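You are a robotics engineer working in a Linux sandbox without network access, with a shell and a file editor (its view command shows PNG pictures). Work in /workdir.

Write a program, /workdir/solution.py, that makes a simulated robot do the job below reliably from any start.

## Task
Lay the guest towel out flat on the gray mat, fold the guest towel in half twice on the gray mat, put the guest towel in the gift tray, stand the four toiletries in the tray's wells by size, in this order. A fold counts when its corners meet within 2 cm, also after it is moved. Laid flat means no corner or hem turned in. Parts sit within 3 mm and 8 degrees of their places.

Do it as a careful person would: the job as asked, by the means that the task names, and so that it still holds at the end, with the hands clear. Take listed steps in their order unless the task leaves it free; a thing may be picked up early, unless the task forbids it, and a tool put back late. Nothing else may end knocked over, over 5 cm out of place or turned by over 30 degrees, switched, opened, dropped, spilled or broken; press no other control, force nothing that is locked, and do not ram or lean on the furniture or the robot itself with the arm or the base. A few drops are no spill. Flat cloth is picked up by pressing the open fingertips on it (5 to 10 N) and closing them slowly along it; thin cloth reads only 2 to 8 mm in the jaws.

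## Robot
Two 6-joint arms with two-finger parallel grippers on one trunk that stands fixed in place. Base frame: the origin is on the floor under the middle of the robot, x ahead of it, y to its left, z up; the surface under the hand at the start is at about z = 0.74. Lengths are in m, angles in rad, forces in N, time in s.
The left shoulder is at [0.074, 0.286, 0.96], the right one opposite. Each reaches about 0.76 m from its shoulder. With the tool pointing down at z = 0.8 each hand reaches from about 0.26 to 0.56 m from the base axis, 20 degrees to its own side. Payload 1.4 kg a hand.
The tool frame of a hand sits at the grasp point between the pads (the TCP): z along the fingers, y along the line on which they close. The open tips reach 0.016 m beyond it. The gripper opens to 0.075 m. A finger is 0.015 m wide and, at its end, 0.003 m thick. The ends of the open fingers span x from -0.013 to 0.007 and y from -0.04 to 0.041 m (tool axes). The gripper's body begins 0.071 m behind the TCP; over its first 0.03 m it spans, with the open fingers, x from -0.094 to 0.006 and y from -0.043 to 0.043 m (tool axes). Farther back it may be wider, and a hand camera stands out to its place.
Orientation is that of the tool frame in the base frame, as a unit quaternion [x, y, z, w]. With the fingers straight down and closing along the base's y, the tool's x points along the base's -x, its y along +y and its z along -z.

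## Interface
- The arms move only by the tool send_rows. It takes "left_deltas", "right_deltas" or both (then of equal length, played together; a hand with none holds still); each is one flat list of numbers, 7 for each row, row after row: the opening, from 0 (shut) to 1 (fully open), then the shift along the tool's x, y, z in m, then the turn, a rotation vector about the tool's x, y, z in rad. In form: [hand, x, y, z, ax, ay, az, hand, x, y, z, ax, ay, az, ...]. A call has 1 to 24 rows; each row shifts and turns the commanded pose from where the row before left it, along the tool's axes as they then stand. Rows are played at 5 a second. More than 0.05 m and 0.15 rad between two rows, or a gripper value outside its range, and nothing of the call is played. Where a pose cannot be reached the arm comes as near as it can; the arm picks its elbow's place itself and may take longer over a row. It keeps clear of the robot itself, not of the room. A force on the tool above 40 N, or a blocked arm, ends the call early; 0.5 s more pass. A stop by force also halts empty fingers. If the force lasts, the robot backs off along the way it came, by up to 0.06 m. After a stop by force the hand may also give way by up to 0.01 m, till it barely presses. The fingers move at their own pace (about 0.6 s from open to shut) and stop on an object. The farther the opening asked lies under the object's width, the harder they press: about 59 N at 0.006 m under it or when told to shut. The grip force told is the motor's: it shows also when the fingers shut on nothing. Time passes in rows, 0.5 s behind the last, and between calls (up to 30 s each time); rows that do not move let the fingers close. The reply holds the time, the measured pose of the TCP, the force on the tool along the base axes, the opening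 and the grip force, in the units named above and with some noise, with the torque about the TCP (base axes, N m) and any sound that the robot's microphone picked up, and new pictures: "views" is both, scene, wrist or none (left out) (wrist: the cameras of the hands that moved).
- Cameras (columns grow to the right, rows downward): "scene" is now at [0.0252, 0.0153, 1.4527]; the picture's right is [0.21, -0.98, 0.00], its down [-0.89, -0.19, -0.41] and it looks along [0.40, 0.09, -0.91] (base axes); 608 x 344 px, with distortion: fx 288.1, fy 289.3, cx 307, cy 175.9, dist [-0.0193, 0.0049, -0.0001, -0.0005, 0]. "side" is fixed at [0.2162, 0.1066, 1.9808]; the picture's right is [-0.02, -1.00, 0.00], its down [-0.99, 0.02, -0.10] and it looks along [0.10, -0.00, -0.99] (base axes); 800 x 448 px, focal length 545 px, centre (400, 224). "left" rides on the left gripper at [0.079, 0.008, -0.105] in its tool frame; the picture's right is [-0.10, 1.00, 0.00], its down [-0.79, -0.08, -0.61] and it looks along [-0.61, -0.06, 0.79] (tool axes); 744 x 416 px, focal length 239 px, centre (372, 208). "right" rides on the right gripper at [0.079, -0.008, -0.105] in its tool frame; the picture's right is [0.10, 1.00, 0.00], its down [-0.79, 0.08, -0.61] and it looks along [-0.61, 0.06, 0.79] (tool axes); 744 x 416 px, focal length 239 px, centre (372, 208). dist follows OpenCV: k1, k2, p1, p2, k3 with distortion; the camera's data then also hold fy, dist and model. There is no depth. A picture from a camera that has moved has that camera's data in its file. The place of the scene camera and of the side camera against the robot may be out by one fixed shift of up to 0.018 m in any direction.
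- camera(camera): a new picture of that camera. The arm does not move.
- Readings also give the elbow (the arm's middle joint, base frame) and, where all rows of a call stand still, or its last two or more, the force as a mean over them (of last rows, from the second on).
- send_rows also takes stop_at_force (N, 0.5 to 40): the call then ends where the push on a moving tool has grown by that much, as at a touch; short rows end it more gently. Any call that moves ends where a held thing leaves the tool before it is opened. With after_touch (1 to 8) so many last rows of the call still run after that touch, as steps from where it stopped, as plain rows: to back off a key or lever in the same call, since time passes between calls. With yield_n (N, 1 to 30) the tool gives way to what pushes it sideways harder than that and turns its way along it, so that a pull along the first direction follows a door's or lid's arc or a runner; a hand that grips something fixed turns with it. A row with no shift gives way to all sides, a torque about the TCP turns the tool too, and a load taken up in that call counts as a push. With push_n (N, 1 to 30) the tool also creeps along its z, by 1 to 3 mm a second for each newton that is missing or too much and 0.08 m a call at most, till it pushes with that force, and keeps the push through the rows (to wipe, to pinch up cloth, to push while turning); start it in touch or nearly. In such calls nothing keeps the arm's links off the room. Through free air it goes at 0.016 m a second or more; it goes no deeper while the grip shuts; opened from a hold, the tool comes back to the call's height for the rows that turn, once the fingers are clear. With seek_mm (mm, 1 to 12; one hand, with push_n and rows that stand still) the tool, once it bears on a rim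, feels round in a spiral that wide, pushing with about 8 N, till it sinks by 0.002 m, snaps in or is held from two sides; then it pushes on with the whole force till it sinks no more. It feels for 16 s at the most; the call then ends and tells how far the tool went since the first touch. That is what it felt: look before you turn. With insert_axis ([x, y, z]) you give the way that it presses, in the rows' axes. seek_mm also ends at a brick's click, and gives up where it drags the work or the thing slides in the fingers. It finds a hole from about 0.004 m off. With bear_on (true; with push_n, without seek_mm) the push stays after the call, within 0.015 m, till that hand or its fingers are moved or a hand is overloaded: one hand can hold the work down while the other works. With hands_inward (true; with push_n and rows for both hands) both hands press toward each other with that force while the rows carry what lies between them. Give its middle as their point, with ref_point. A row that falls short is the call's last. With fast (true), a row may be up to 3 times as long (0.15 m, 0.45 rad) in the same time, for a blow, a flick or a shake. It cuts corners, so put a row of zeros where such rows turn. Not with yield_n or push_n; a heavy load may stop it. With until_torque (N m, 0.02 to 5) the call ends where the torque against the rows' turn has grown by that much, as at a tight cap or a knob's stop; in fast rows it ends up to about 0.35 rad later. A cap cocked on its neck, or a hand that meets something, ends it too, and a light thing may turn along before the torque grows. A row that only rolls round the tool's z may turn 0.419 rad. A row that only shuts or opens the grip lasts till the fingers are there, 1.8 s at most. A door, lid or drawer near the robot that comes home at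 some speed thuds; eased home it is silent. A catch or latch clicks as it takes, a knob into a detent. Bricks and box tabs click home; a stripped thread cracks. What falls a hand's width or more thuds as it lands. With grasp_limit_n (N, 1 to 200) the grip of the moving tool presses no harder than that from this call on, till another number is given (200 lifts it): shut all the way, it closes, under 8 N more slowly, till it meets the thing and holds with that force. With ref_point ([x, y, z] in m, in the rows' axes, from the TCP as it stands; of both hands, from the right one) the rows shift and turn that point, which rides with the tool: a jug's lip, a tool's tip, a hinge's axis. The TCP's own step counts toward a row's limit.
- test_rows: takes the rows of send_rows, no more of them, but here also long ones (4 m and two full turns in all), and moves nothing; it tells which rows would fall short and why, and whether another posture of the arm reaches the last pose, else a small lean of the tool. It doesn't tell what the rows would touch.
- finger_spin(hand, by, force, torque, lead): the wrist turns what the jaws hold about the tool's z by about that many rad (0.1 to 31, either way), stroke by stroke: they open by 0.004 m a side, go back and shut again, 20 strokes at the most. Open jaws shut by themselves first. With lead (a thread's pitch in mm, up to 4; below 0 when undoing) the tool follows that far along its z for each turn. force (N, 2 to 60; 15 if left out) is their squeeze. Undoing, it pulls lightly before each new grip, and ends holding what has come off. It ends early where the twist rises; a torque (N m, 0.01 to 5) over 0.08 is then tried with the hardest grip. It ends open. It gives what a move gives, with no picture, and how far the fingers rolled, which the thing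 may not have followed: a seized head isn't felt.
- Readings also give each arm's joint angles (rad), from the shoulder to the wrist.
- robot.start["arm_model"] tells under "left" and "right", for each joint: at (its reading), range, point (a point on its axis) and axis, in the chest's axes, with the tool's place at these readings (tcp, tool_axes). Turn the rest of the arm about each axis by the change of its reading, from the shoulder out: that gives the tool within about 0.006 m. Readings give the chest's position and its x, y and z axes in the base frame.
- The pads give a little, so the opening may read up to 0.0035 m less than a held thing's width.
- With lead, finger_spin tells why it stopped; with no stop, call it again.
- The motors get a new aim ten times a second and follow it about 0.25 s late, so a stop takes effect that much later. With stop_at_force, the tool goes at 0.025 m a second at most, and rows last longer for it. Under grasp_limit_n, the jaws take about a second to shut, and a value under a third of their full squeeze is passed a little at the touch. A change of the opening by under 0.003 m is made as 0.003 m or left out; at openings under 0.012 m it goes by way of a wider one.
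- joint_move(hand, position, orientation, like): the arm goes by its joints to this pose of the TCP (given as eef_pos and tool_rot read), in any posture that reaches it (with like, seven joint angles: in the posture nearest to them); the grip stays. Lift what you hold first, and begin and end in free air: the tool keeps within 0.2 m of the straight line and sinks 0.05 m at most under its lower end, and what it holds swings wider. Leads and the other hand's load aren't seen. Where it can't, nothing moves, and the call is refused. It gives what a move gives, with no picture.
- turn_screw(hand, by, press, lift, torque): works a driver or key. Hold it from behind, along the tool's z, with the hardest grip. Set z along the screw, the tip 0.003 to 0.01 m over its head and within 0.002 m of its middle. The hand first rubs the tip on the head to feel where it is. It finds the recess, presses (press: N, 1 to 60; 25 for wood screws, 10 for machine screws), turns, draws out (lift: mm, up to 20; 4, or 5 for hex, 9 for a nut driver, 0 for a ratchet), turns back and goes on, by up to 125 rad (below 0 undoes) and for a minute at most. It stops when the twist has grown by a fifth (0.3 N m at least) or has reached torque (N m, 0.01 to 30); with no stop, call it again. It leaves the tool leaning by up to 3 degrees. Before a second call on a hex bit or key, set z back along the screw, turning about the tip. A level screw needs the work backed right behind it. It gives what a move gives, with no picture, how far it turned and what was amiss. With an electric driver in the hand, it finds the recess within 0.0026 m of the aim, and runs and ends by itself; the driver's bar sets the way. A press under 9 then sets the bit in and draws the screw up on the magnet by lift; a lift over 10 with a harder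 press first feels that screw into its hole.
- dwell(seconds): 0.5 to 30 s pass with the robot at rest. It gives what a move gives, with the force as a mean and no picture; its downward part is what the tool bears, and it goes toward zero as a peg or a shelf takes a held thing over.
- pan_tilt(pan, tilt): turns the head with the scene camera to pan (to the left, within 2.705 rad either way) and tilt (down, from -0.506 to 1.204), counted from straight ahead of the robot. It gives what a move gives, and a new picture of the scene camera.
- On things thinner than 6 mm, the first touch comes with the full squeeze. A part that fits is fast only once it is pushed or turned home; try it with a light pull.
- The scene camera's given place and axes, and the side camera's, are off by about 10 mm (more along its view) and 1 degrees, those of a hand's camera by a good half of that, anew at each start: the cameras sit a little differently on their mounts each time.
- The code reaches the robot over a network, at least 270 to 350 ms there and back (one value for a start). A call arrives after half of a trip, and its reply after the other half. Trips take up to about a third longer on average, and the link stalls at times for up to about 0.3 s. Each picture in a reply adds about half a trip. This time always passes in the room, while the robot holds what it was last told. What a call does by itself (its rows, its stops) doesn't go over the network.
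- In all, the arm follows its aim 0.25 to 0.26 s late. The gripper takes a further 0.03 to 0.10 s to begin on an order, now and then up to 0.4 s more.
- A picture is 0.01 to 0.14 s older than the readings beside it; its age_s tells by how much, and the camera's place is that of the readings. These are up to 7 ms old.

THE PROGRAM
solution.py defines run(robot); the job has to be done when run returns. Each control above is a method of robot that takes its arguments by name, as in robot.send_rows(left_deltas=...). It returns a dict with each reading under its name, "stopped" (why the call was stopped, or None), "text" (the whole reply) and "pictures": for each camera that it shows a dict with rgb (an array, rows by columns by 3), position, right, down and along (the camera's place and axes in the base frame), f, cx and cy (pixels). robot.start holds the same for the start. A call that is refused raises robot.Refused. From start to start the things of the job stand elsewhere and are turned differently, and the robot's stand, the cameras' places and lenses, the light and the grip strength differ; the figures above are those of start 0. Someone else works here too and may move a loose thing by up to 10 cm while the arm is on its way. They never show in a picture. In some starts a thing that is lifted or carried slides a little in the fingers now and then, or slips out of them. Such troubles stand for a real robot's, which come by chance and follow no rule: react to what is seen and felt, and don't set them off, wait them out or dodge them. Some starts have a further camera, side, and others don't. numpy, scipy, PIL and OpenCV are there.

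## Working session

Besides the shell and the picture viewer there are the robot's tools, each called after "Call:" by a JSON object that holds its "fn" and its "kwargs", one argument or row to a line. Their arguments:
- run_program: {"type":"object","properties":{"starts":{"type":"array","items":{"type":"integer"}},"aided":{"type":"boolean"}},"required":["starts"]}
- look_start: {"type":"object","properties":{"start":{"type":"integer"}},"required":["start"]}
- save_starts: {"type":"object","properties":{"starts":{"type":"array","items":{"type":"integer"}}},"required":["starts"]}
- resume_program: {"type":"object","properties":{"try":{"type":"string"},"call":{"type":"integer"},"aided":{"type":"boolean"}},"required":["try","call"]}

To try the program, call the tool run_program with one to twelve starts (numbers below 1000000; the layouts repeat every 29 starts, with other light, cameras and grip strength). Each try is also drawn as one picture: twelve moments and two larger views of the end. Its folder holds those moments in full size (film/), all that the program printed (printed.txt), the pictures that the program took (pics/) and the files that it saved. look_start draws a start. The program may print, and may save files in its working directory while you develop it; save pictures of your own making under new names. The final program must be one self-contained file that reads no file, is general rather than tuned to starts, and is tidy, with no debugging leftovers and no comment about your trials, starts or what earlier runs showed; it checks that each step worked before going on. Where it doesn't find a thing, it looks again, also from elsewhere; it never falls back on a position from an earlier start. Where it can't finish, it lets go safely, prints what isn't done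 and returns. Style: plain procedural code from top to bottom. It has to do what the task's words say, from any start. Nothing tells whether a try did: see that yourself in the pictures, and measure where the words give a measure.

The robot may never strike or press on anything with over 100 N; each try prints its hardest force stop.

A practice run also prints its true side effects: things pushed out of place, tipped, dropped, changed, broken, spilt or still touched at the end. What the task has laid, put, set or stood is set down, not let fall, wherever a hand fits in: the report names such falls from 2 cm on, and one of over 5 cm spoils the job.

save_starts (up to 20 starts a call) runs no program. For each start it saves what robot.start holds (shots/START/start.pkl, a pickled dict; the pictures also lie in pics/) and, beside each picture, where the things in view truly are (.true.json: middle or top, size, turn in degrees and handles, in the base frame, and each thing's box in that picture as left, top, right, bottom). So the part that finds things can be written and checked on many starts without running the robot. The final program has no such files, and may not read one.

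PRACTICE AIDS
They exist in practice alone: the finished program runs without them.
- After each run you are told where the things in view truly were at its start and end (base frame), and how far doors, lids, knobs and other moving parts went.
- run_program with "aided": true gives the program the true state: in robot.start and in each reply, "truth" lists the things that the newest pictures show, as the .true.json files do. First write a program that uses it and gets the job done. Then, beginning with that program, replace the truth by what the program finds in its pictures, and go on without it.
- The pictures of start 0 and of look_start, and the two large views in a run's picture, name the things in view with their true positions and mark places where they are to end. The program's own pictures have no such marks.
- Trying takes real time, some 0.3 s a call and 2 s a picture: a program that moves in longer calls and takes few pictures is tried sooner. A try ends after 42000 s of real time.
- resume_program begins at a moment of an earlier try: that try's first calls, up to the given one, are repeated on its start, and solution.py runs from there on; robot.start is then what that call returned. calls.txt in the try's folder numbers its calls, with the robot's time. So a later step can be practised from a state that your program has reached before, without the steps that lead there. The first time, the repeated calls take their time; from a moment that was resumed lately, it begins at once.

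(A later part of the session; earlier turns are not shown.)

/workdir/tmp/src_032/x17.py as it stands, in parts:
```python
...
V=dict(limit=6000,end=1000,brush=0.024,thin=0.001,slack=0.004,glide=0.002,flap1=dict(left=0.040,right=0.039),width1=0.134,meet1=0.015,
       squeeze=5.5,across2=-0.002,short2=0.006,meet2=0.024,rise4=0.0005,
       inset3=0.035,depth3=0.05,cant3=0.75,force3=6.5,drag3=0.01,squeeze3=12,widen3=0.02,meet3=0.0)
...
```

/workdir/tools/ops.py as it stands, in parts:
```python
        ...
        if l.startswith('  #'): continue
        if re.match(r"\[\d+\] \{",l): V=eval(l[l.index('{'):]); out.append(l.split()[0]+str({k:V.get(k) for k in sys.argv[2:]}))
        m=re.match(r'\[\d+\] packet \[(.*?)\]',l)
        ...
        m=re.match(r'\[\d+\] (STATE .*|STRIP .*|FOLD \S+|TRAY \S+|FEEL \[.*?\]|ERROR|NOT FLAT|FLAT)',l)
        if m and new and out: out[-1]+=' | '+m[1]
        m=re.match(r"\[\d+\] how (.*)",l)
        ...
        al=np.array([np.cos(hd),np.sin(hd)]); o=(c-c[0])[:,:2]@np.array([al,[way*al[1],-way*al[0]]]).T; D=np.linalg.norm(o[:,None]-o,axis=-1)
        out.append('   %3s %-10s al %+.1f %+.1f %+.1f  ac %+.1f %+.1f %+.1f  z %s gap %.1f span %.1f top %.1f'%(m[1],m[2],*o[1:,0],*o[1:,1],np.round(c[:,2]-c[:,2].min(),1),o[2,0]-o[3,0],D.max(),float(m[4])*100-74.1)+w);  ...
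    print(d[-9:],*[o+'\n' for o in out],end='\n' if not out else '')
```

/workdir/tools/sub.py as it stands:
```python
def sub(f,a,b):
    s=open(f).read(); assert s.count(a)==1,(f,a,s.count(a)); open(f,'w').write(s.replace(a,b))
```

```bash
cd /workdir; python tools/ops.py 032 slack depth3 force3 inset3 squeeze3 squeeze | uniq | cut -c1-230
```

```text
start3132 [253]{'slack': 0.004, 'depth3': 0.05, 'force3': 6.5, 'inset3': 0.035, 'squeeze3': 12, 'squeeze': 5.5} | STATE halved
    304 fold1 stays(-0.5 +0.4) moves(+0.5 +0.2) top 2.2 w4.2 w5.0
    323 fold1 stays(-0.5 +0.4) moves(+0.5 +0.2) top 2.3 | STRIP 0.1247 0.0033 | STRIP 0.1275 0.0067
 [332]{'slack': 0.004, 'depth3': 0.05, 'force3': 6.5, 'inset3': 0.035, 'squeeze3': 12, 'squeeze': 5.5} | STATE folded
    371 fold2      al -0.4 -0.3 -1.4  ac +0.5 +1.1 +1.2  z [0.  0.4 1.6 2.1] gap 1.1 span 1.9 top 4.1 w16.7 cant0.75 | FOLD 0.0107 | STATE ready
 [379]{'slack': 0.004, 'depth3': 0.05, 'force3': 6.5, 'inset3': 0.03, 'squeeze3': 12, 'squeeze': 5.5} | STATE in the tray
    426 after tray al +0.0 -0.1 -1.4  ac +1.1 +1.7 +2.6  z [0.  0.2 1.5 2. ] gap 1.3 span 3.0 top 5.2 w20.0 cant0.65
    441 after nudge al +0.1 -0.1 -1.4  ac +1.1 +1.6 +2.6  z [0.  0.2 1.2 1.8] gap 1.3 span 3.0 top 5.0 | TRAY 0.0236 | FEEL [13.5, 13.3, 11.2, 7.7]
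    488 after feel al +0.0 -0.2 -1.4  ac +1.3 +1.8 +2.9  z [0.  0.2 1.1 1.2] gap 1.2 span 3.2 top 5.0 | STATE done
start3164 [163]{'slack': 0.012, 'depth3': 0.05, 'force3': 6.5, 'inset3': 0.035, 'squeeze3': 12, 'squeeze': 5.5} | STATE halved
    215 fold1 stays(-0.7 -0.0) moves(+1.9 -0.5) top 2.2 w4.8 w4.1
    229 fold1 stays(-0.7 -0.1) moves(+1.7 -0.7) top 2.2 | STRIP 0.127 0.0058 | STRIP 0.1233 0.0176 | STATE doubled
    MISS w5.9 w5.5 w4.8 w5.0 w6.6 w5.2 w6.4 w2.9 w5.5 w2.9 w6.2 w2.7 w4.9 w4.8 w3.6
    MISS w6.9 w4.2 w3.6
    MISS
    MISS | NOT FLAT
 [1012]{'slack': 0.004, 'depth3': 0.05, 'force3': 6.5, 'inset3': 0.035, 'squeeze3': 12, 'squeeze': 5.5} | STATE anyhow
start3195 [155]{'slack': 0.004, 'depth3': 0.05, 'force3': 6.5, 'inset3': 0.035, 'squeeze3': 12, 'squeeze': 5.5} | STATE halved
    206 fold1 stays(-1.7 +0.3) moves(+1.3 -1.4) top 2.4 w4.1 w2.9
    223 fold1 stays(-1.8 +0.3) moves(+1.1 -1.3) top 2.4 | STRIP 0.1241 0.0143 | STRIP 0.128 0.0176 | STATE doubled | FLAT
 [482]{'slack': 0.012, 'depth3': 0.05, 'force3': 6.5, 'inset3': 0.035, 'squeeze3': 12, 'squeeze': 5.5} | STATE halved
    533 fold1 stays(-0.3 -2.1) moves(+1.6 -0.6) top 2.2 w2.6 w5.5
    548 fold1 stays(-0.3 -2.1) moves(+1.5 -0.5) top 2.1 | STRIP 0.1281 0.0205 | STATE doubled | FLAT
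 [766]{'slack': 0.004, 'depth3': 0.05, 'force3': 6.5, 'inset3': 0.035, 'squeeze3': 12, 'squeeze': 5.5} | STATE halved
    815 fold1 stays(-0.8 -0.6) moves(+1.1 -0.7) top 2.3 w2.6 w5.2
    829 fold1 stays(-0.7 -0.6) moves(+1.0 -0.5) top 2.2 | STRIP 0.1255 0.006 | STRIP 0.1277 0.0072
 [837]{'slack': 0.004, 'depth3': 0.05, 'force3': 6.5, 'inset3': 0.035, 'squeeze3': 12, 'squeeze': 12} | STATE folded
    876 fold2      al -0.3 +1.7 +1.3  ac -0.1 +0.8 +1.6  z [0.  0.5 0.  2.2] gap 0.3 span 2.3 top 3.9 w9.6 cant0.70 | FOLD 0.0082 | STATE ready
 [883]{'slack': 0.004, 'depth3': 0.05, 'force3': 12, 'inset3': 0.03, 'squeeze3': 200, 'squeeze': 12}
    900 after slide al -0.3 +1.7 +1.3  ac -0.1 +0.8 +1.5  z [0.  0.5 0.  2.2] gap 0.4 span 2.3 top 3.9 | STATE in the tray
    945 after tray al +7.9 +10.9 +10.5  ac +4.2 +5.1 +6.1  z [0.2 0.  0.  1. ] gap 0.5 span 12.1 top 7.5 w8.4 cant0.61
    961 after nudge al +8.0 +11.0 +10.6  ac +4.0 +4.8 +5.9  z [0.  0.  0.  1.1] gap 0.4 span 12.1 top 7.0 | TRAY 0.0037 | FEEL [9.9, 8.8, 7.9, 6.4]
    1009 after feel al +8.0 +11.0 +10.5  ac +4.1 +4.9 +6.0  z [0.  0.  0.  1.1] gap 0.4 span 12.1 top 7.0 | STATE uneven
start3227 [174]{'slack': 0.012, 'depth3': 0.05, 'force3': 6.5, 'inset3': 0.035, 'squeeze3': 12, 'squeeze': 5.5} | STATE halved
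    220 fold1 stays(-0.6 +0.1) moves(+1.3 -0.1) top 2.8 w4.9 w3.8
    233 fold1 stays(-0.6 +0.2) moves(+1.2 -0.1) top 2.7 | STRIP 0.1278 0.0056 | STRIP 0.1292 0.0085
 [242]{'slack': 0.012, 'depth3': 0.05, 'force3': 6.5, 'inset3': 0.035, 'squeeze3': 12, 'squeeze': 5.5} | STATE folded
    278 fold2      al -0.3 +0.2 -0.5  ac +0.2 +0.6 +0.9  z [0.  0.6 1.  2.1] gap 0.7 span 1.0 top 3.9 w11.9 cant0.75 | FOLD 0.008 | STATE ready
 [285]{'slack': 0.012, 'depth3': 0.06, 'force3': 12, 'inset3': 0.03, 'squeeze3': 12, 'squeeze': 5.5}
    301 after slide al -0.3 +0.3 -0.6  ac +0.1 +0.6 +0.8  z [0.  0.6 1.  2.1] gap 0.9 span 1.0 top 3.9 | STATE in the tray
    346 after tray al +0.6 +0.8 +0.3  ac +1.0 +1.5 +2.0  z [0.  0.2 0.6 1.6] gap 0.5 span 2.1 top 5.2 w19.2 cant0.77
    361 after nudge al +0.7 +0.9 +0.3  ac +1.1 +1.5 +2.0  z [0.  0.2 0.7 1.5] gap 0.6 span 2.1 top 5.2 | TRAY 0.0082 | FEEL [11.2, 11.0, 10.1, 8.2]
    409 after feel al +0.6 +0.8 +0.2  ac +1.1 +1.6 +2.4  z [0.  0.3 0.8 1.5] gap 0.7 span 2.4 top 5.3 | STATE done
start3258 [157]{'slack': 0.004, 'depth3': 0.05, 'force3': 6.5, 'inset3': 0.035, 'squeeze3': 12, 'squeeze': 5.5} | STATE halved
    203 fold1 stays(-1.9 +0.2) moves(+1.9 -1.0) top 3.3 w2.9 w3.8 | STRIP 0.1157 inf | STATE doubled
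    MISS w6.3 w3.4 w6.1 w2.7 w5.9 w3.4 w2.3 w5.9 w0.0 | FLAT
 [759]{'slack': 0.012, 'depth3': 0.05, 'force3': 6.5, 'inset3': 0.035, 'squeeze3': 12, 'squeeze': 5.5} | STATE halved
    810 fold1 stays(-1.2 -0.8) moves(+1.2 -0.8) top 2.9 w4.3 w4.3
    824 fold1 stays(-1.2 -0.7) moves(+0.9 -0.8) top 2.5 | STRIP 0.1286 0.0106 | STRIP 0.128 0.0101
 [832]{'slack': 0.012, 'depth3': 0.05, 'force3': 6.5, 'inset3': 0.035, 'squeeze3': 12, 'squeeze': 5.5} | STATE folded
    871 fold2      al -1.1 -0.8 -1.4  ac -0.9 +0.4 +1.5  z [0.  0.6 0.8 2. ] gap 0.7 span 2.4 top 3.9 w12.2 cant0.85 | FOLD 0.0213 | STATE ready
 [878]{'slack': 0.012, 'depth3': 0.05, 'force3': 6.5, 'inset3': 0.045, 'squeeze3': 200, 'squeeze': 5.5}
    897 after slide al -1.0 -0.8 -1.2  ac -0.8 +0.5 +1.4  z [0.  0.6 0.8 1.7] gap 0.4 span 2.2 top 4.0 | STATE in the tray
    942 after tray al +0.7 +1.0 +0.3  ac -1.1 +0.4 +2.5  z [0.  2.2 2.1 2.7] gap 0.7 span 3.7 top 5.5 w14.6 cant0.75 | TRAY 0.0228 | FEEL [14.5, 14.7, 10.2, 5.6]
    988 after feel al +2.0 +2.2 +2.0  ac -1.5 +0.4 +2.4  z [0.  0.4 0.3 0.2] gap 0.2 span 3.9 top 5.0 | STATE askew
start3290 [153]{'slack': 0.012, 'depth3': 0.05, 'force3': 6.5, 'inset3': 0.035, 'squeeze3': 12, 'squeeze': 5.5} | STATE halved
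    198 fold1 stays(-1.0 +0.0) moves(+1.3 -0.2) top 2.2 w3.8 w3.2
    212 fold1 stays(-1.0 +0.1) moves(+1.2 -0.2) top 2.2 | STRIP 0.1249 0.0092 | STRIP 0.1237 0.0133
 [221]{'slack': 0.012, 'depth3': 0.05, 'force3': 6.5, 'inset3': 0.035, 'squeeze3': 12, 'squeeze': 12} | STATE folded
    260 fold2      al -0.8 +2.8 +2.8  ac -0.0 +1.2 +1.3  z [0.  0.5 0.  0.6] gap 0.0 span 3.8 top 3.7 w10.1 cant0.75 | FOLD 0.0019 | STATE ready
 [268]{'slack': 0.012, 'depth3': 0.06, 'force3': 6.5, 'inset3': 0.045, 'squeeze3': 12, 'squeeze': 12} | STATE in the tray
    312 after tray al +18.5 +22.7 +23.2  ac +10.7 +9.8 +9.8  z [0.  1.4 1.4 1.8] gap -0.5 span 25.2 top 7.9 w20.6 cant0.72 | STATE anyhow
    MISS w8.8 w6.6 w5.9 w3.8 | FLAT
 [585]{'slack': 0.004, 'depth3': 0.06, 'force3': 6.5, 'inset3': 0.045, 'squeeze3': 12, 'squeeze': 12} | STATE anyhow | FLAT
 [585]{'slack': 0.012, 'depth3': 0.06, 'force3': 6.5, 'inset3': 0.045, 'squeeze3': 12, 'squeeze': 12} | STATE anyhow | FLAT
 [595]{'slack': 0.004, 'depth3': 0.06, 'force3': 6.5, 'inset3': 0.045, 'squeeze3': 12, 'squeeze': 12} | STATE anyhow | FLAT
 [595]{'slack': 0.012, 'depth3': 0.06, 'force3': 6.5, 'inset3': 0.045, 'squeeze3': 12, 'squeeze': 12} | STATE anyhow | FLAT
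 [595]{'slack': 0.004, 'depth3': 0.06, 'force3': 6.5, 'inset3': 0.045, 'squeeze3': 12, 'squeeze': 12} | STATE anyhow | FLAT
 [595]{'slack': 0.012, 'depth3': 0.06, 'force3': 6.5, 'inset3': 0.045, 'squeeze3': 12, 'squeeze': 12} | STATE anyhow | FLAT
 [608]{'slack': 0.004, 'depth3': 0.06, 'force3': 6.5, 'inset3': 0.045, 'squeeze3': 12, 'squeeze': 12} | STATE anyhow | FLAT
 [608]{'slack': 0.012, 'depth3': 0.06, 'force3': 6.5, 'inset3': 0.045, 'squeeze3': 12, 'squeeze': 12} | STATE anyhow | FLAT
 [608]{'slack': 0.004, 'depth3': 0.06, 'force3': 6.5, 'inset3': 0.045, 'squeeze3': 12, 'squeeze': 12} | STATE anyhow | FLAT
 [608]{'slack': 0.012, 'depth3': 0.06, 'force3': 6.5, 'inset3': 0.045, 'squeeze3': 12, 'squeeze': 12} | STATE anyhow | FLAT
 [608]{'slack': 0.004, 'depth3': 0.06, 'force3': 6.5, 'inset3': 0.045, 'squeeze3': 12, 'squeeze': 12} | STATE anyhow | FLAT
 [623]{'slack': 0.012, 'depth3': 0.06, 'force3': 6.5, 'inset3': 0.045, 'squeeze3': 12, 'squeeze': 12} | STATE anyhow | FLAT
 [623]{'slack': 0.004, 'depth3': 0.06, 'force3': 6.5, 'inset3': 0.045, 'squeeze3': 12, 'squeeze': 12} | STATE anyhow | FLAT
 [623]{'slack': 0.012, 'depth3': 0.06, 'force3': 6.5, 'inset3': 0.045, 'squeeze3': 12, 'squeeze': 12} | STATE anyhow | FLAT
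 [635]{'slack': 0.004, 'depth3': 0.06, 'force3': 6.5, 'inset3': 0.045, 'squeeze3': 12, 'squeeze': 12} | STATE anyhow | FLAT
 [635]{'slack': 0.012, 'depth3': 0.06, 'force3': 6.5, 'inset3': 0.045, 'squeeze3': 12, 'squeeze': 12} | STATE anyhow | FLAT
 [635]{'slack': 0.004, 'depth3': 0.06, 'force3': 6.5, 'inset3': 0.045, 'squeeze3': 12, 'squeeze': 12} | STATE anyhow | FLAT
 [635]{'slack': 0.012, 'depth3': 0.06, 'force3': 6.5, 'inset3': 0.045, 'squeeze3': 12, 'squeeze': 12} | STATE anyhow | FLAT
 [635]{'slack': 0.004, 'depth3': 0.06, 'force3': 6.5, 'inset3': 0.045, 'squeeze3': 12, 'squeeze': 12} | STATE anyhow | FLAT
 [635]{'slack': 0.012, 'depth3': 0.06, 'force3': 6.5, 'inset3': 0.045, 'squeeze3': 12, 'squeeze': 12} | STATE anyhow | FLAT
 [635]{'slack': 0.004, 'depth3': 0.06, 'force3': 6.5, 'inset3': 0.045, 'squeeze3': 12, 'squeeze': 12} | STATE anyhow | FLAT
 [635]{'slack': 0.012, 'depth3': 0.06, 'force3': 6.5, 'inset3': 0.045, 'squeeze3': 12, 'squeeze': 12} | STATE anyhow | FLAT
 [635]{'slack': 0.004, 'depth3': 0.06, 'force3': 6.5, 'inset3': 0.045, 'squeeze3': 12, 'squeeze': 12} | STATE anyhow | FLAT
 [635]{'slack': 0.012, 'depth3': 0.06, 'force3': 6.5, 'inset3': 0.045, 'squeeze3': 12, 'squeeze': 12} | STATE anyhow | FLAT
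 [635]{'slack': 0.004, 'depth3': 0.06, 'force3': 6.5, 'inset3': 0.045, 'squeeze3': 12, 'squeeze': 12} | STATE anyhow | FLAT
 [635]{'slack': 0.012, 'depth3': 0.06, 'force3': 6.5, 'inset3': 0.045, 'squeeze3': 12, 'squeeze': 12} | STATE anyhow | FLAT
 [635]{'slack': 0.004, 'depth3': 0.06, 'force3': 6.5, 'inset3': 0.045, 'squeeze3': 12, 'squeeze': 12} | STATE anyhow | FLAT
 [635]{'slack': 0.012, 'depth3': 0.06, 'force3': 6.5, 'inset3': 0.045, 'squeeze3': 12, 'squeeze': 12} | STATE anyhow | FLAT
 [662]{'slack': 0.004, 'depth3': 0.06, 'force3': 6.5, 'inset3': 0.045, 'squeeze3': 12, 'squeeze': 12} | STATE anyhow | FLAT
 [671]{'slack': 0.012, 'depth3': 0.06, 'force3': 6.5, 'inset3': 0.045, 'squeeze3': 12, 'squeeze': 12} | STATE anyhow | FLAT
 [671]{'slack': 0.004, 'depth3': 0.06, 'force3': 6.5, 'inset3': 0.045, 'squeeze3': 12, 'squeeze': 12} | STATE anyhow | FLAT
 [671]{'slack': 0.012, 'depth3': 0.06, 'force3': 6.5, 'inset3': 0.045, 'squeeze3': 12, 'squeeze': 12} | STATE anyhow | FLAT
 [683]{'slack': 0.004, 'depth3': 0.06, 'force3': 6.5, 'inset3': 0.045, 'squeeze3': 12, 'squeeze': 12} | STATE anyhow | FLAT
 [683]{'slack': 0.012, 'depth3': 0.06, 'force3': 6.5, 'inset3': 0.045, 'squeeze3': 12, 'squeeze': 12} | STATE anyhow | FLAT
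 [683]{'slack': 0.004, 'depth3': 0.06, 'force3': 6.5, 'inset3': 0.045, 'squeeze3': 12, 'squeeze': 12} | STATE anyhow | FLAT
 [683]{'slack': 0.012, 'depth3': 0.06, 'force3': 6.5, 'inset3': 0.045, 'squeeze3': 12, 'squeeze': 12} | STATE anyhow | FLAT
 [683]{'slack': 0.004, 'depth3': 0.06, 'force3': 6.5, 'inset3': 0.045, 'squeeze3': 12, 'squeeze': 12} | STATE anyhow | FLAT
 [683]{'slack': 0.012, 'depth3': 0.06, 'force3': 6.5, 'inset3': 0.045, 'squeeze3': 12, 'squeeze': 12} | STATE anyhow | FLAT
 [683]{'slack': 0.004, 'depth3': 0.06, 'force3': 6.5, 'inset3': 0.045, 'squeeze3': 12, 'squeeze': 12} | STATE anyhow | FLAT
 [683]{'slack': 0.012, 'depth3': 0.06, 'force3': 6.5, 'inset3': 0.045, 'squeeze3': 12, 'squeeze': 12} | STATE anyhow | FLAT
 [683]{'slack': 0.004, 'depth3': 0.06, 'force3': 6.5, 'inset3': 0.045, 'squeeze3': 12, 'squeeze': 12} | STATE anyhow | FLAT
 [683]{'slack': 0.012, 'depth3': 0.06, 'force3': 6.5, 'inset3': 0.045, 'squeeze3': 12, 'squeeze': 12} | STATE anyhow | FLAT
 [683]{'slack': 0.004, 'depth3': 0.06, 'force3': 6.5, 'inset3': 0.045, 'squeeze3': 12, 'squeeze': 12} | STATE anyhow | FLAT
 [683]{'slack': 0.012, 'depth3': 0.06, 'force3': 6.5, 'inset3': 0.045, 'squeeze3': 12, 'squeeze': 12} | STATE anyhow | FLAT
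 [683]{'slack': 0.004, 'depth3': 0.06, 'force3': 6.5, 'inset3': 0.045, 'squeeze3': 12, 'squeeze': 12} | STATE anyhow | FLAT
 [708]{'slack': 0.012, 'depth3': 0.06, 'force3': 6.5, 'inset3': 0.045, 'squeeze3': 12, 'squeeze': 12} | STATE anyhow | FLAT
 [708]{'slack': 0.004, 'depth3': 0.06, 'force3': 6.5, 'inset3': 0.045, 'squeeze3': 12, 'squeeze': 12} | STATE anyhow | FLAT
 [708]{'slack': 0.012, 'depth3': 0.06, 'force3': 6.5, 'inset3': 0.045, 'squeeze3': 12, 'squeeze': 12} | STATE anyhow | FLAT
 [708]{'slack': 0.004, 'depth3': 0.06, 'force3': 6.5, 'inset3': 0.045, 'squeeze3': 12, 'squeeze': 12} | STATE anyhow | FLAT
 [708]{'slack': 0.012, 'depth3': 0.06, 'force3': 6.5, 'inset3': 0.045, 'squeeze3': 12, 'squeeze': 12} | STATE anyhow | FLAT
 [708]{'slack': 0.004, 'depth3': 0.06, 'force3': 6.5, 'inset3': 0.045, 'squeeze3': 12, 'squeeze': 12} | STATE anyhow | FLAT
 [708]{'slack': 0.012, 'depth3': 0.06, 'force3': 6.5, 'inset3': 0.045, 'squeeze3': 12, 'squeeze': 12} | STATE anyhow | FLAT
 [708]{'slack': 0.004, 'depth3': 0.06, 'force3': 6.5, 'inset3': 0.045, 'squeeze3': 12, 'squeeze': 12} | STATE anyhow | FLAT
 [708]{'slack': 0.012, 'depth3': 0.06, 'force3': 6.5, 'inset3': 0.045, 'squeeze3': 12, 'squeeze': 12} | STATE anyhow | FLAT
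 [729]{'slack': 0.004, 'depth3': 0.06, 'force3': 6.5, 'inset3': 0.045, 'squeeze3': 12, 'squeeze': 12} | STATE anyhow | FLAT
 [738]{'slack': 0.012, 'depth3': 0.06, 'force3': 6.5, 'inset3': 0.045, 'squeeze3': 12, 'squeeze': 12} | STATE anyhow | FLAT
 [738]{'slack': 0.004, 'depth3': 0.06, 'force3': 6.5, 'inset3': 0.045, 'squeeze3': 12, 'squeeze': 12} | STATE anyhow | FLAT
 [738]{'slack': 0.012, 'depth3': 0.06, 'force3': 6.5, 'inset3': 0.045, 'squeeze3': 12, 'squeeze': 12} | STATE anyhow | FLAT
 [738]{'slack': 0.004, 'depth3': 0.06, 'force3': 6.5, 'inset3': 0.045, 'squeeze3': 12, 'squeeze': 12} | STATE anyhow | FLAT
 [738]{'slack': 0.012, 'depth3': 0.06, 'force3': 6.5, 'inset3': 0.045, 'squeeze3': 12, 'squeeze': 12} | STATE anyhow | FLAT
 [738]{'slack': 0.004, 'depth3': 0.06, 'force3': 6.5, 'inset3': 0.045, 'squeeze3': 12, 'squeeze': 12} | STATE anyhow | FLAT
 [754]{'slack': 0.012, 'depth3': 0.06, 'force3': 6.5, 'inset3': 0.045, 'squeeze3': 12, 'squeeze': 12} | STATE anyhow | FLAT
 [764]{'slack': 0.004, 'depth3': 0.06, 'force3': 6.5, 'inset3': 0.045, 'squeeze3': 12, 'squeeze': 12} | STATE anyhow | FLAT
 [764]{'slack': 0.012, 'depth3': 0.06, 'force3': 6.5, 'inset3': 0.045, 'squeeze3': 12, 'squeeze': 12} | STATE anyhow | FLAT
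 [774]{'slack': 0.004, 'depth3': 0.06, 'force3': 6.5, 'inset3': 0.045, 'squeeze3': 12, 'squeeze': 12} | STATE anyhow | FLAT
 [774]{'slack': 0.012, 'depth3': 0.06, 'force3': 6.5, 'inset3': 0.045, 'squeeze3': 12, 'squeeze': 12} | STATE anyhow | FLAT
 [774]{'slack': 0.004, 'depth3': 0.06, 'force3': 6.5, 'inset3': 0.045, 'squeeze3': 12, 'squeeze': 12} | STATE anyhow | FLAT
< truncated lines 132-150 >
...force3': 6.5, 'inset3': 0.045, 'squeeze3': 12, 'squeeze': 12} | STATE anyhow | FLAT
 [843]{'slack': 0.004, 'depth3': 0.06, 'force3': 6.5, 'inset3': 0.045, 'squeeze3': 12, 'squeeze': 12} | STATE anyhow | FLAT
 [843]{'slack': 0.012, 'depth3': 0.06, 'force3': 6.5, 'inset3': 0.045, 'squeeze3': 12, 'squeeze': 12} | STATE anyhow | FLAT
 [843]{'slack': 0.004, 'depth3': 0.06, 'force3': 6.5, 'inset3': 0.045, 'squeeze3': 12, 'squeeze': 12} | STATE anyhow | FLAT
 [843]{'slack': 0.012, 'depth3': 0.06, 'force3': 6.5, 'inset3': 0.045, 'squeeze3': 12, 'squeeze': 12} | STATE anyhow | FLAT
 [843]{'slack': 0.004, 'depth3': 0.06, 'force3': 6.5, 'inset3': 0.045, 'squeeze3': 12, 'squeeze': 12} | STATE anyhow | FLAT
 [843]{'slack': 0.012, 'depth3': 0.06, 'force3': 6.5, 'inset3': 0.045, 'squeeze3': 12, 'squeeze': 12} | STATE anyhow | FLAT
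 [860]{'slack': 0.004, 'depth3': 0.06, 'force3': 6.5, 'inset3': 0.045, 'squeeze3': 12, 'squeeze': 12} | STATE anyhow | FLAT
 [860]{'slack': 0.012, 'depth3': 0.06, 'force3': 6.5, 'inset3': 0.045, 'squeeze3': 12, 'squeeze': 12} | STATE anyhow | FLAT
 [860]{'slack': 0.004, 'depth3': 0.06, 'force3': 6.5, 'inset3': 0.045, 'squeeze3': 12, 'squeeze': 12} | STATE anyhow | FLAT
 [860]{'slack': 0.012, 'depth3': 0.06, 'force3': 6.5, 'inset3': 0.045, 'squeeze3': 12, 'squeeze': 12} | STATE anyhow | FLAT
 [860]{'slack': 0.004, 'depth3': 0.06, 'force3': 6.5, 'inset3': 0.045, 'squeeze3': 12, 'squeeze': 12} | STATE anyhow | FLAT
 [860]{'slack': 0.012, 'depth3': 0.06, 'force3': 6.5, 'inset3': 0.045, 'squeeze3': 12, 'squeeze': 12} | STATE anyhow | FLAT
 [860]{'slack': 0.004, 'depth3': 0.06, 'force3': 6.5, 'inset3': 0.045, 'squeeze3': 12, 'squeeze': 12} | STATE anyhow | FLAT
 [878]{'slack': 0.012, 'depth3': 0.06, 'force3': 6.5, 'inset3': 0.045, 'squeeze3': 12, 'squeeze': 12} | STATE anyhow | FLAT
 [878]{'slack': 0.004, 'depth3': 0.06, 'force3': 6.5, 'inset3': 0.045, 'squeeze3': 12, 'squeeze': 12} | STATE anyhow | FLAT
 [878]{'slack': 0.012, 'depth3': 0.06, 'force3': 6.5, 'inset3': 0.045, 'squeeze3': 12, 'squeeze': 12} | STATE anyhow | FLAT
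 [878]{'slack': 0.004, 'depth3': 0.06, 'force3': 6.5, 'inset3': 0.045, 'squeeze3': 12, 'squeeze': 12} | STATE anyhow | FLAT
 [878]{'slack': 0.012, 'depth3': 0.06, 'force3': 6.5, 'inset3': 0.045, 'squeeze3': 12, 'squeeze': 12} | STATE anyhow | FLAT
 [878]{'slack': 0.004, 'depth3': 0.06, 'force3': 6.5, 'inset3': 0.045, 'squeeze3': 12, 'squeeze': 12} | STATE anyhow | FLAT
 [878]{'slack': 0.012, 'depth3': 0.06, 'force3': 6.5, 'inset3': 0.045, 'squeeze3': 12, 'squeeze': 12} | STATE anyhow | FLAT
 [896]{'slack': 0.004, 'depth3': 0.06, 'force3': 6.5, 'inset3': 0.045, 'squeeze3': 12, 'squeeze': 12} | STATE anyhow | FLAT
 [905]{'slack': 0.012, 'depth3': 0.06, 'force3': 6.5, 'inset3': 0.045, 'squeeze3': 12, 'squeeze': 12} | STATE anyhow | FLAT
 [905]{'slack': 0.004, 'depth3': 0.06, 'force3': 6.5, 'inset3': 0.045, 'squeeze3': 12, 'squeeze': 12} | STATE anyhow | FLAT
 [905]{'slack': 0.012, 'depth3': 0.06, 'force3': 6.5, 'inset3': 0.045, 'squeeze3': 12, 'squeeze': 12} | STATE anyhow | FLAT
 [917]{'slack': 0.004, 'depth3': 0.06, 'force3': 6.5, 'inset3': 0.045, 'squeeze3': 12, 'squeeze': 12} | STATE anyhow | FLAT
 [926]{'slack': 0.012, 'depth3': 0.06, 'force3': 6.5, 'inset3': 0.045, 'squeeze3': 12, 'squeeze': 12} | STATE anyhow | FLAT
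 [926]{'slack': 0.004, 'depth3': 0.06, 'force3': 6.5, 'inset3': 0.045, 'squeeze3': 12, 'squeeze': 12} | STATE anyhow | FLAT
 [926]{'slack': 0.012, 'depth3': 0.06, 'force3': 6.5, 'inset3': 0.045, 'squeeze3': 12, 'squeeze': 12} | STATE anyhow | FLAT
 [926]{'slack': 0.004, 'depth3': 0.06, 'force3': 6.5, 'inset3': 0.045, 'squeeze3': 12, 'squeeze': 12} | STATE anyhow | FLAT
 [926]{'slack': 0.012, 'depth3': 0.06, 'force3': 6.5, 'inset3': 0.045, 'squeeze3': 12, 'squeeze': 12} | STATE anyhow | FLAT
 [926]{'slack': 0.004, 'depth3': 0.06, 'force3': 6.5, 'inset3': 0.045, 'squeeze3': 12, 'squeeze': 12} | STATE anyhow | FLAT
 [926]{'slack': 0.012, 'depth3': 0.06, 'force3': 6.5, 'inset3': 0.045, 'squeeze3': 12, 'squeeze': 12} | STATE anyhow | FLAT
 [944]{'slack': 0.004, 'depth3': 0.06, 'force3': 6.5, 'inset3': 0.045, 'squeeze3': 12, 'squeeze': 12} | STATE anyhow | FLAT
 [944]{'slack': 0.012, 'depth3': 0.06, 'force3': 6.5, 'inset3': 0.045, 'squeeze3': 12, 'squeeze': 12} | STATE anyhow | FLAT
 [944]{'slack': 0.004, 'depth3': 0.06, 'force3': 6.5, 'inset3': 0.045, 'squeeze3': 12, 'squeeze': 12} | STATE anyhow | FLAT
 [956]{'slack': 0.012, 'depth3': 0.06, 'force3': 6.5, 'inset3': 0.045, 'squeeze3': 12, 'squeeze': 12} | STATE anyhow | FLAT
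 [965]{'slack': 0.004, 'depth3': 0.06, 'force3': 6.5, 'inset3': 0.045, 'squeeze3': 12, 'squeeze': 12} | STATE anyhow | FLAT
 [965]{'slack': 0.012, 'depth3': 0.06, 'force3': 6.5, 'inset3': 0.045, 'squeeze3': 12, 'squeeze': 12} | STATE anyhow | FLAT
 [965]{'slack': 0.004, 'depth3': 0.06, 'force3': 6.5, 'inset3': 0.045, 'squeeze3': 12, 'squeeze': 12} | STATE anyhow | FLAT
 [965]{'slack': 0.012, 'depth3': 0.06, 'force3': 6.5, 'inset3': 0.045, 'squeeze3': 12, 'squeeze': 12} | STATE anyhow | FLAT
 [965]{'slack': 0.004, 'depth3': 0.06, 'force3': 6.5, 'inset3': 0.045, 'squeeze3': 12, 'squeeze': 12} | STATE anyhow | FLAT
 [980]{'slack': 0.012, 'depth3': 0.06, 'force3': 6.5, 'inset3': 0.045, 'squeeze3': 12, 'squeeze': 12} | STATE anyhow | FLAT
 [980]{'slack': 0.004, 'depth3': 0.06, 'force3': 6.5, 'inset3': 0.045, 'squeeze3': 12, 'squeeze': 12} | STATE anyhow | FLAT
 [980]{'slack': 0.012, 'depth3': 0.06, 'force3': 6.5, 'inset3': 0.045, 'squeeze3': 12, 'squeeze': 12} | STATE anyhow | FLAT
 [980]{'slack': 0.004, 'depth3': 0.06, 'force3': 6.5, 'inset3': 0.045, 'squeeze3': 12, 'squeeze': 12} | STATE anyhow | FLAT
 [980]{'slack': 0.012, 'depth3': 0.06, 'force3': 6.5, 'inset3': 0.045, 'squeeze3': 12, 'squeeze': 12} | STATE anyhow | FLAT
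 [980]{'slack': 0.004, 'depth3': 0.06, 'force3': 6.5, 'inset3': 0.045, 'squeeze3': 12, 'squeeze': 12} | STATE anyhow | FLAT
 [980]{'slack': 0.012, 'depth3': 0.06, 'force3': 6.5, 'inset3': 0.045, 'squeeze3': 12, 'squeeze': 12} | STATE anyhow | FLAT
 [980]{'slack': 0.004, 'depth3': 0.06, 'force3': 6.5, 'inset3': 0.045, 'squeeze3': 12, 'squeeze': 12} | STATE anyhow | FLAT
 [980]{'slack': 0.012, 'depth3': 0.06, 'force3': 6.5, 'inset3': 0.045, 'squeeze3': 12, 'squeeze': 12} | STATE anyhow | FLAT
 [980]{'slack': 0.004, 'depth3': 0.06, 'force3': 6.5, 'inset3': 0.045, 'squeeze3': 12, 'squeeze': 12} | STATE anyhow | FLAT
 [1001]{'slack': 0.012, 'depth3': 0.06, 'force3': 6.5, 'inset3': 0.045, 'squeeze3': 12, 'squeeze': 12} | STATE anyhow
start3321 [823]{'slack': 0.004, 'depth3': 0.05, 'force3': 6.5, 'inset3': 0.035, 'squeeze3': 12, 'squeeze': 5.5} | STATE halved
    874 fold1 stays(-1.3 -0.3) moves(+1.4 -0.9) top 2.2 w3.6 w7.9
    888 fold1 stays(-1.3 -0.4) moves(+1.1 -0.9) top 2.2 | STRIP 0.1241 0.009 | STRIP 0.1292 0.014
 [897]{'slack': 0.004, 'depth3': 0.05, 'force3': 6.5, 'inset3': 0.035, 'squeeze3': 12, 'squeeze': 12} | STATE folded
    933 fold2      al -0.8 +0.2 -3.7  ac -0.4 -1.6 -0.1  z [0.  0.6 1.3 3.4] gap 3.9 span 4.2 top 5.0 w8.6 cant0.80 | FOLD inf | STATE askew
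    940 before unfold al -0.8 +0.2 -3.7  ac -0.4 -1.6 -0.1  z [0.  0.6 1.3 3.4] gap 3.9 span 4.2 top 4.9 | STATE halved
    979 fold1 stays(-22.5 -2.8) moves(+1.8 -1.9) top 3.3 w10.6 | STATE doubled | NOT FLAT
 [1021]{'slack': 0.012, 'depth3': 0.05, 'force3': 6.5, 'inset3': 0.035, 'squeeze3': 12, 'squeeze': 12} | STATE anyhow
start3352 [118]{'slack': 0.012, 'depth3': 0.05, 'force3': 6.5, 'inset3': 0.035, 'squeeze3': 12, 'squeeze': 5.5} | STATE halved
    164 fold1 stays(-0.7 +0.3) moves(+1.6 -0.1) top 2.2 w3.9 w3.9
    178 fold1 stays(-0.8 +0.3) moves(+1.4 -0.3) top 2.2 | STRIP 0.1286 0.0085 | STRIP 0.1246 0.0133
 [187]{'slack': 0.012, 'depth3': 0.05, 'force3': 6.5, 'inset3': 0.035, 'squeeze3': 12, 'squeeze': 5.5} | STATE folded
    226 fold2      al -0.5 +1.4 +1.4  ac +0.3 +2.0 +2.2  z [0.  0.5 0.  0.8] gap -0.0 span 2.7 top 4.2 w12.0 cant0.60 | FOLD 0.0024 | STATE ready
 [234]{'slack': 0.012, 'depth3': 0.06, 'force3': 12, 'inset3': 0.045, 'squeeze3': 200, 'squeeze': 5.5} | STATE in the tray
    278 after tray al -0.6 +1.9 +1.9  ac -0.3 +1.7 +2.0  z [0.  0.5 0.  0.6] gap 0.0 span 3.4 top 5.2 w10.1 cant0.70
    293 after nudge al -0.6 +1.9 +1.7  ac -0.3 +1.8 +2.0  z [0.  0.5 0.  0.6] gap 0.1 span 3.3 top 5.2 | TRAY 0.0046 | FEEL [6.3, 5.9, 4.2, 2.6]
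    343 after feel al -0.6 +1.8 +2.0  ac -0.3 +1.7 +2.3  z [0.  0.5 0.  0.4] gap -0.3 span 3.7 top 5.2 | STATE askew
    386 before unfold al -0.1 +1.8 +2.0  ac -1.2 +1.0 +1.4  z [0.  0.6 0.  0.5] gap -0.2 span 3.3 top 3.4 w11.0 cant0.70 | STATE halved
    442 fold1 stays(-0.1 -1.3) moves(+6.5 +2.5) top 4.2 w6.2
    456 fold1 stays(-0.2 -1.3) moves(+6.7 +2.4) top 3.5 | STRIP 0.1261 0.0115 | STRIP 0.0824 inf | STATE doubled | NOT FLAT
 [1028]{'slack': 0.004, 'depth3': 0.06, 'force3': 12, 'inset3': 0.045, 'squeeze3': 200, 'squeeze': 5.5} | STATE anyhow
start3384 [154]{'slack': 0.004, 'depth3': 0.05, 'force3': 6.5, 'inset3': 0.035, 'squeeze3': 12, 'squeeze': 5.5} | STATE halved
    204 fold1 stays(-0.3 -0.4) moves(+1.0 -0.4) top 2.1 w5.0 w3.8
    218 fold1 stays(-0.3 -0.3) moves(+1.0 -0.4) top 2.0 | STRIP 0.1254 0.0023 | STRIP 0.1232 0.0095
 [227]{'slack': 0.004, 'depth3': 0.05, 'force3': 6.5, 'inset3': 0.035, 'squeeze3': 12, 'squeeze': 5.5} | STATE folded
    265 fold2      al -0.1 +0.1 -0.6  ac -0.2 +1.1 +1.5  z [0.  0.6 0.5 1.5] gap 0.7 span 1.8 top 3.7 w12.6 cant0.66 | FOLD 0.0066 | STATE ready
 [272]{'slack': 0.004, 'depth3': 0.05, 'force3': 6.5, 'inset3': 0.03, 'squeeze3': 12, 'squeeze': 5.5} | STATE in the tray
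    320 after tray al +0.9 +1.1 +1.3  ac -0.3 +1.1 +1.7  z [0.  0.6 0.9 2.9] gap -0.2 span 2.1 top 5.0 w20.5 cant0.71
    335 after nudge al +0.9 +1.2 +1.4  ac -0.2 +1.2 +1.7  z [0.  0.6 1.  3.1] gap -0.2 span 2.2 top 5.0 | TRAY 0.0033 | FEEL [6.9, 8.2, 8.2, 5.5]
    382 after feel al +0.5 +0.9 +0.7  ac -0.5 +1.1 +1.9  z [0.  0.2 0.  1.1] gap 0.2 span 2.4 top 5.0 | STATE askew
    427 before unfold al +1.0 +2.0 +1.4  ac -0.7 +0.7 +1.4  z [0.  0.1 0.  0.7] gap 0.6 span 2.1 top 3.5 w14.8 cant0.70 | STATE halved
    465 fold1 stays(-22.4 -4.9) moves(+3.1 -1.5) top 3.0 w9.2 | STATE doubled | FLAT
 [801]{'slack': 0.012, 'depth3': 0.05, 'force3': 6.5, 'inset3': 0.03, 'squeeze3': 12, 'squeeze': 5.5} | STATE halved
    847 fold1 stays(-0.9 -0.4) moves(+1.7 -0.5) top 3.3 w2.7 w2.9
    861 fold1 stays(-0.8 -0.2) moves(+1.2 -0.6) top 2.9 | STRIP 0.1251 0.0036 | STRIP 0.1266 0.0102
 [870]{'slack': 0.012, 'depth3': 0.05, 'force3': 6.5, 'inset3': 0.03, 'squeeze3': 12, 'squeeze': 12} | STATE folded
    913 fold2      al -0.6 -0.1 -0.5  ac +0.1 +0.5 +1.5  z [0.  0.5 1.1 1.5] gap 0.4 span 1.6 top 4.1 w10.3 cant0.59 | FOLD 0.003 | STATE ready
 [921]{'slack': 0.012, 'depth3': 0.06, 'force3': 12, 'inset3': 0.03, 'squeeze3': 12, 'squeeze': 12} | STATE in the tray
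    968 after tray al +0.1 +1.2 +0.8  ac +0.7 +1.6 +3.1  z [0.  0.4 0.6 0.7] gap 0.3 span 3.2 top 6.4 w19.4 cant0.75
    984 after nudge al +0.2 +1.4 +1.0  ac +0.6 +1.6 +2.9  z [0.  0.5 0.6 0.6] gap 0.3 span 3.1 top 6.3 | TRAY 0.003 | FEEL [10.5, 8.2, 5.6, 3.1]
    1035 after feel al +0.2 +1.6 +1.4  ac +0.7 +1.7 +3.2  z [0.  0.4 0.5 0.2] gap 0.3 span 3.5 top 6.2 | STATE uneven
start3415 [160]{'slack': 0.012, 'depth3': 0.05, 'force3': 6.5, 'inset3': 0.035, 'squeeze3': 12, 'squeeze': 5.5} | STATE halved
    209 fold1 stays(-0.8 -1.1) moves(+1.2 -1.5) top 2.1 w2.5 w4.2
    227 fold1 stays(-0.8 -1.1) moves(+1.2 -1.5) top 2.1 | STRIP 0.1279 0.0114 | STRIP 0.1288 0.0143
 [236]{'slack': 0.012, 'depth3': 0.05, 'force3': 6.5, 'inset3': 0.035, 'squeeze3': 12, 'squeeze': 12} | STATE folded
    272 fold2      al -0.6 +0.4 -0.5  ac -1.0 -1.0 +0.6  z [0.  0.6 1.2 1. ] gap 0.9 span 1.8 top 3.9 w9.0 cant0.65 | FOLD 0.0095 | STATE ready
 [280]{'slack': 0.012, 'depth3': 0.06, 'force3': 6.5, 'inset3': 0.03, 'squeeze3': 200, 'squeeze': 12} | STATE in the tray
    323 after tray al +0.3 +1.0 +0.5  ac -0.7 -0.7 +1.6  z [0.  1.5 1.7 2.6] gap 0.6 span 2.4 top 5.5 w12.0 cant0.74
    338 after nudge al +0.5 +1.3 +0.6  ac -1.0 -0.8 +1.4  z [0.  1.4 1.7 2.8] gap 0.7 span 2.4 top 5.3 | TRAY 0.0263 | FEEL [8.4, 8.7, 7.0, 4.4]
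    388 after feel al +0.4 +1.4 +0.7  ac -0.6 -0.4 +2.2  z [0.  0.2 0.5 0. ] gap 0.7 span 2.8 top 5.1 | STATE done
start3447 [594]{'slack': 0.004, 'depth3': 0.05, 'force3': 6.5, 'inset3': 0.035, 'squeeze3': 12, 'squeeze': 5.5} | STATE halved
    646 fold1 stays(-0.3 -0.7) moves(+1.3 -0.6) top 2.2 w4.2 w6.1
    660 fold1 stays(-0.4 -0.7) moves(+1.1 -0.7) top 2.1 | STRIP 0.1286 0.0054 | STRIP 0.1251 0.01
 [668]{'slack': 0.004, 'depth3': 0.05, 'force3': 6.5, 'inset3': 0.035, 'squeeze3': 12, 'squeeze': 12} | STATE folded
    711 fold2      al -0.0 +0.5 -0.2  ac -0.8 +0.1 +0.7  z [0.  0.6 0.9 1.5] gap 0.7 span 1.5 top 3.9 w11.4 cant0.80 | FOLD 0.0087 | STATE ready
 [718]{'slack': 0.004, 'depth3': 0.05, 'force3': 12, 'inset3': 0.03, 'squeeze3': 200, 'squeeze': 12}
    738 after slide al -0.1 +0.3 -0.4  ac -0.8 +0.0 +0.5  z [0.  0.6 1.  1.5] gap 0.7 span 1.3 top 3.9 | STATE in the tray
    781 after tray al +1.1 +1.3 +0.2  ac -1.4 -0.5 +0.6  z [0.  0.5 1.4 1.5] gap 1.1 span 2.2 top 5.8 w11.0 cant0.74 | TRAY 0.017 | FEEL [12.4, 12.2, 10.8, 7.2]
    829 after feel al +1.0 +1.2 +0.1  ac -1.4 -0.5 +0.7  z [0.  0.5 1.3 1.4] gap 1.1 span 2.3 top 5.8 | STATE askew
    872 before unfold al +1.7 +1.7 +0.9  ac -4.1 -3.6 -2.7  z [0.  0.4 1.4 1.6] gap 0.8 span 4.4 top 3.3 w10.6 cant0.51 | STATE halved
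    931 fold1 stays(-24.1 +0.8) moves(-1.7 +2.0) top 4.2 w10.3 | STATE doubled | NOT FLAT
 [1039]{'slack': 0.012, 'depth3': 0.05, 'force3': 12, 'inset3': 0.03, 'squeeze3': 200, 'squeeze': 12} | STATE anyhow
start3478 [156]{'slack': 0.012, 'depth3': 0.05, 'force3': 6.5, 'inset3': 0.035, 'squeeze3': 12, 'squeeze': 5.5} | STATE halved
    203 fold1 stays(-0.8 -1.6) moves(+1.7 -1.1) top 2.2 w2.5 w3.9
    217 fold1 stays(-0.8 -1.5) moves(+1.6 -1.2) top 2.2 | STRIP 0.127 0.0151 | STATE doubled | FLAT
 [474]{'slack': 0.004, 'depth3': 0.05, 'force3': 6.5, 'inset3': 0.035, 'squeeze3': 12, 'squeeze': 5.5} | STATE halved
    522 fold1 stays(-0.1 -1.3) moves(+1.3 -0.3) top 2.3 w4.5 w3.6
    536 fold1 stays(-0.1 -1.3) moves(+1.2 -0.4) top 2.1 | STRIP 0.1276 0.0122 | STRIP 0.1263 0.0107
 [545]{'slack': 0.004, 'depth3': 0.05, 'force3': 6.5, 'inset3': 0.035, 'squeeze3': 12, 'squeeze': 5.5} | STATE folded
    587 fold2      al -0.2 +0.5 -0.6  ac -1.2 -0.5 +0.4  z [0.  0.6 0.9 2.7] gap 1.1 span 1.6 top 5.1 w12.3 cant0.75 | FOLD inf | STATE askew
    594 before unfold al -0.2 +0.5 -0.6  ac -1.2 -0.5 +0.4  z [0.  0.6 0.9 2.7] gap 1.1 span 1.6 top 5.0 | STATE halved
    636 fold1 stays(-0.1 -1.0) moves(+2.6 +0.2) top 3.4 w7.0
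    650 fold1 stays(-0.1 -1.0) moves(+2.1 -0.0) top 2.6 | STRIP 0.1292 0.0083 | STRIP 0.0968 0.019 | STATE doubled | NOT FLAT
 [1032]{'slack': 0.012, 'depth3': 0.05, 'force3': 6.5, 'inset3': 0.035, 'squeeze3': 12, 'squeeze': 5.5} | STATE anyhow
```

```bash
cd /workdir
cat > tmp/e4.py <<'E'
import sys; sys.path.insert(0,'tools')
from sub import sub
sub('tools/ops.py',"""out.append(l.split()[0]+str({k:V.get(k) for k in sys.argv[2:]}))""","""cfg=' '.join(str(V.get(k)) for k in sys.argv[2:])""")
sub('tools/ops.py',"if m and new and out: out[-1]+=' | '+m[1]","if m and new and out and len(out[-1])<200: out[-1]+=' | '+m[1].replace('STATE ','')")
sub('tools/ops.py',"D.max(),float(m[4])*100-74.1)+w); w=''","D.max(),float(m[4])*100-74.1)+w+(' <'+cfg+'>')*(m[2] in('after tray',) and len(sys.argv)>2)); w=''")
E
python tmp/e4.py
for d in runs/032_*; do echo -n "${d: -4} "; grep -E '^  #' $d/log.txt | tail -1 | cut -d' ' -f3-5; done | tr '\n' ';'; echo; for d in runs/032_*; do grep -E '^\[[0-9]+\] (carry|lies|slip|tray now)' $d/log.txt | awk -v n=${d: -4} '/carry/{c=1} c&&k<4{print n,$0;k++}' | cut -c1-150; done; stat -c '%y' runs/032_start3384/log.txt
```

```text
3132 #237 t=None real=2393;3164 #397 t=None real=4117;3195 #444 t=1155.3 real=4636;3227 #218 t=563.4 real=2016;3258 #395 t=1030.5 real=4693;3290 #561 t=1010.5 real=3198;3321 #400 t=None real=4723;3352 #412 t=None real=4693;3384 #447 t=1170.7 real=4677;3415 #206 t=None real=1967;3447 #394 t=None real=4688;3478 #401 t=None real=4690;
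3132 [379] carry left 1 [0.0666 0.     0.    ] [-1.5743  0.      0.    ] 0.6499999999999999 0.75 [ 0.4126 -0.0762  3.1381]
3132 [408] tray now [ 0.0003  0.0002 -0.0003]
3132 [416] slip [ 0.0018 -0.0047  0.0333] [-1.5619  0.6544  0.02  ] 0.0153
3132 [426] lies [-0.0043  0.012 ] -0.06304301934580092 [0.0274 0.0283] [ 0.0008 -0.0041]
3195 [900] carry left 1 [0.0241 0.     0.    ] [-1.5683  0.      0.    ] 0.5999999999999999 1.1 [0.4548 0.0353 3.1441]
3195 [927] tray now [0.     0.     0.0028]
3195 [936] slip [ 0.0024 -0.0024  0.0339] [-1.5647  0.608   0.0085] 0.007
3195 [945] lies [-0.0208  0.0157] -0.16286622642275894 [0.0319 0.0249] [-0.0062 -0.0332]
3227 [301] carry left 1 [0. 0. 0.] [-1.5739  0.      0.    ] 0.75 0.75 [0.4124 0.0252 3.1385]
3227 [328] tray now [-0.0004  0.0005  0.0032]
3227 [336] slip [0.0023 0.0001 0.0325] [-1.5742  0.7651  0.0007] 0.0147
3227 [346] lies [-0.0062  0.0106] -0.09660195944821748 [0.0252 0.0315] [ 0.0012 -0.0072]
3258 [897] carry left -1 [ 1.6226 -0.05    0.    ] [-0.044  0.     0.   ] 0.75 0.45 [0.5044 0.0529 1.5268]
3258 [924] tray now [-0.      0.0002  0.0081]
3258 [933] slip [0.     0.0016 0.0258] [-0.0441 -0.7452 -0.0057] 0.0095
3258 [942] lies [-0.0066  0.0052] -0.04875555230960238 [0.0116 0.0346] [ 0.0003 -0.0008]
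3290 [268] carry left 1 [0. 0. 0.] [-1.5708  0.      0.    ] 0.7 1.1 [ 0.4058 -0.0291  3.1416]
3290 [295] tray now [-0.0002  0.      0.0004]
3290 [303] slip [ 0.0026 -0.0015  0.0332] [-1.5503  0.7191  0.0168] 0.0178
3352 [234] carry left 1 [0.0508 0.     0.    ] [-1.5595  0.      0.    ] 0.7 1.1 [ 0.502  -0.0198  3.1529]
3352 [261] tray now [-0.0006  0.0004  0.0041]
3352 [269] slip [-0.0034 -0.002   0.0297] [-1.5588  0.6956  0.0063] 0.0094
3352 [278] lies [-0.0038  0.0106] -0.025426977940224305 [0.0235 0.0223] [ 0.0011 -0.0053]
3384 [272] carry left 1 [-0.106  0.     0.   ] [-1.5646  0.      0.    ] 0.7 0.75 [ 0.5156 -0.0225  3.1478]
3384 [301] tray now [-0.      0.0007  0.0024]
3384 [309] slip [ 0.0008 -0.0026  0.0342] [-1.5484  0.7135  0.0176] 0.0142
3384 [320] lies [-0.0153  0.0128] -0.03433034161368553 [0.0272 0.0429] [ 0.0022 -0.0153]
3415 [280] carry left 1 [0. 0. 0.] [-1.5651  0.      0.    ] 0.75 0.45 [ 0.543  -0.0509  3.1472]
3415 [308] tray now [-0.0002  0.0005  0.0038]
3415 [313] slip [0.0001 0.0018 0.0266] [-1.5857  0.741  -0.0128] 0.0111
3415 [323] lies [-0.0072  0.0127] -0.28394640031569196 [0.0167 0.028 ] [-0.0194 -0.0106]
3447 [738] carry left -1 [1.1732 0.     0.    ] [0.4221 0.     0.    ] 0.75 0.45 [0.4927 0.0345 1.9929]
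3447 [763] tray now [-0.0001  0.0006  0.0048]
3447 [771] slip [0.0048 0.0012 0.0296] [ 0.4211 -0.7446  0.0122] 0.0091
3447 [781] lies [-0.002   0.0043] -0.12551529459159338 [0.0042 0.0251] [0.0005 0.0025]
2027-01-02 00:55:33.853588720 +0000
```

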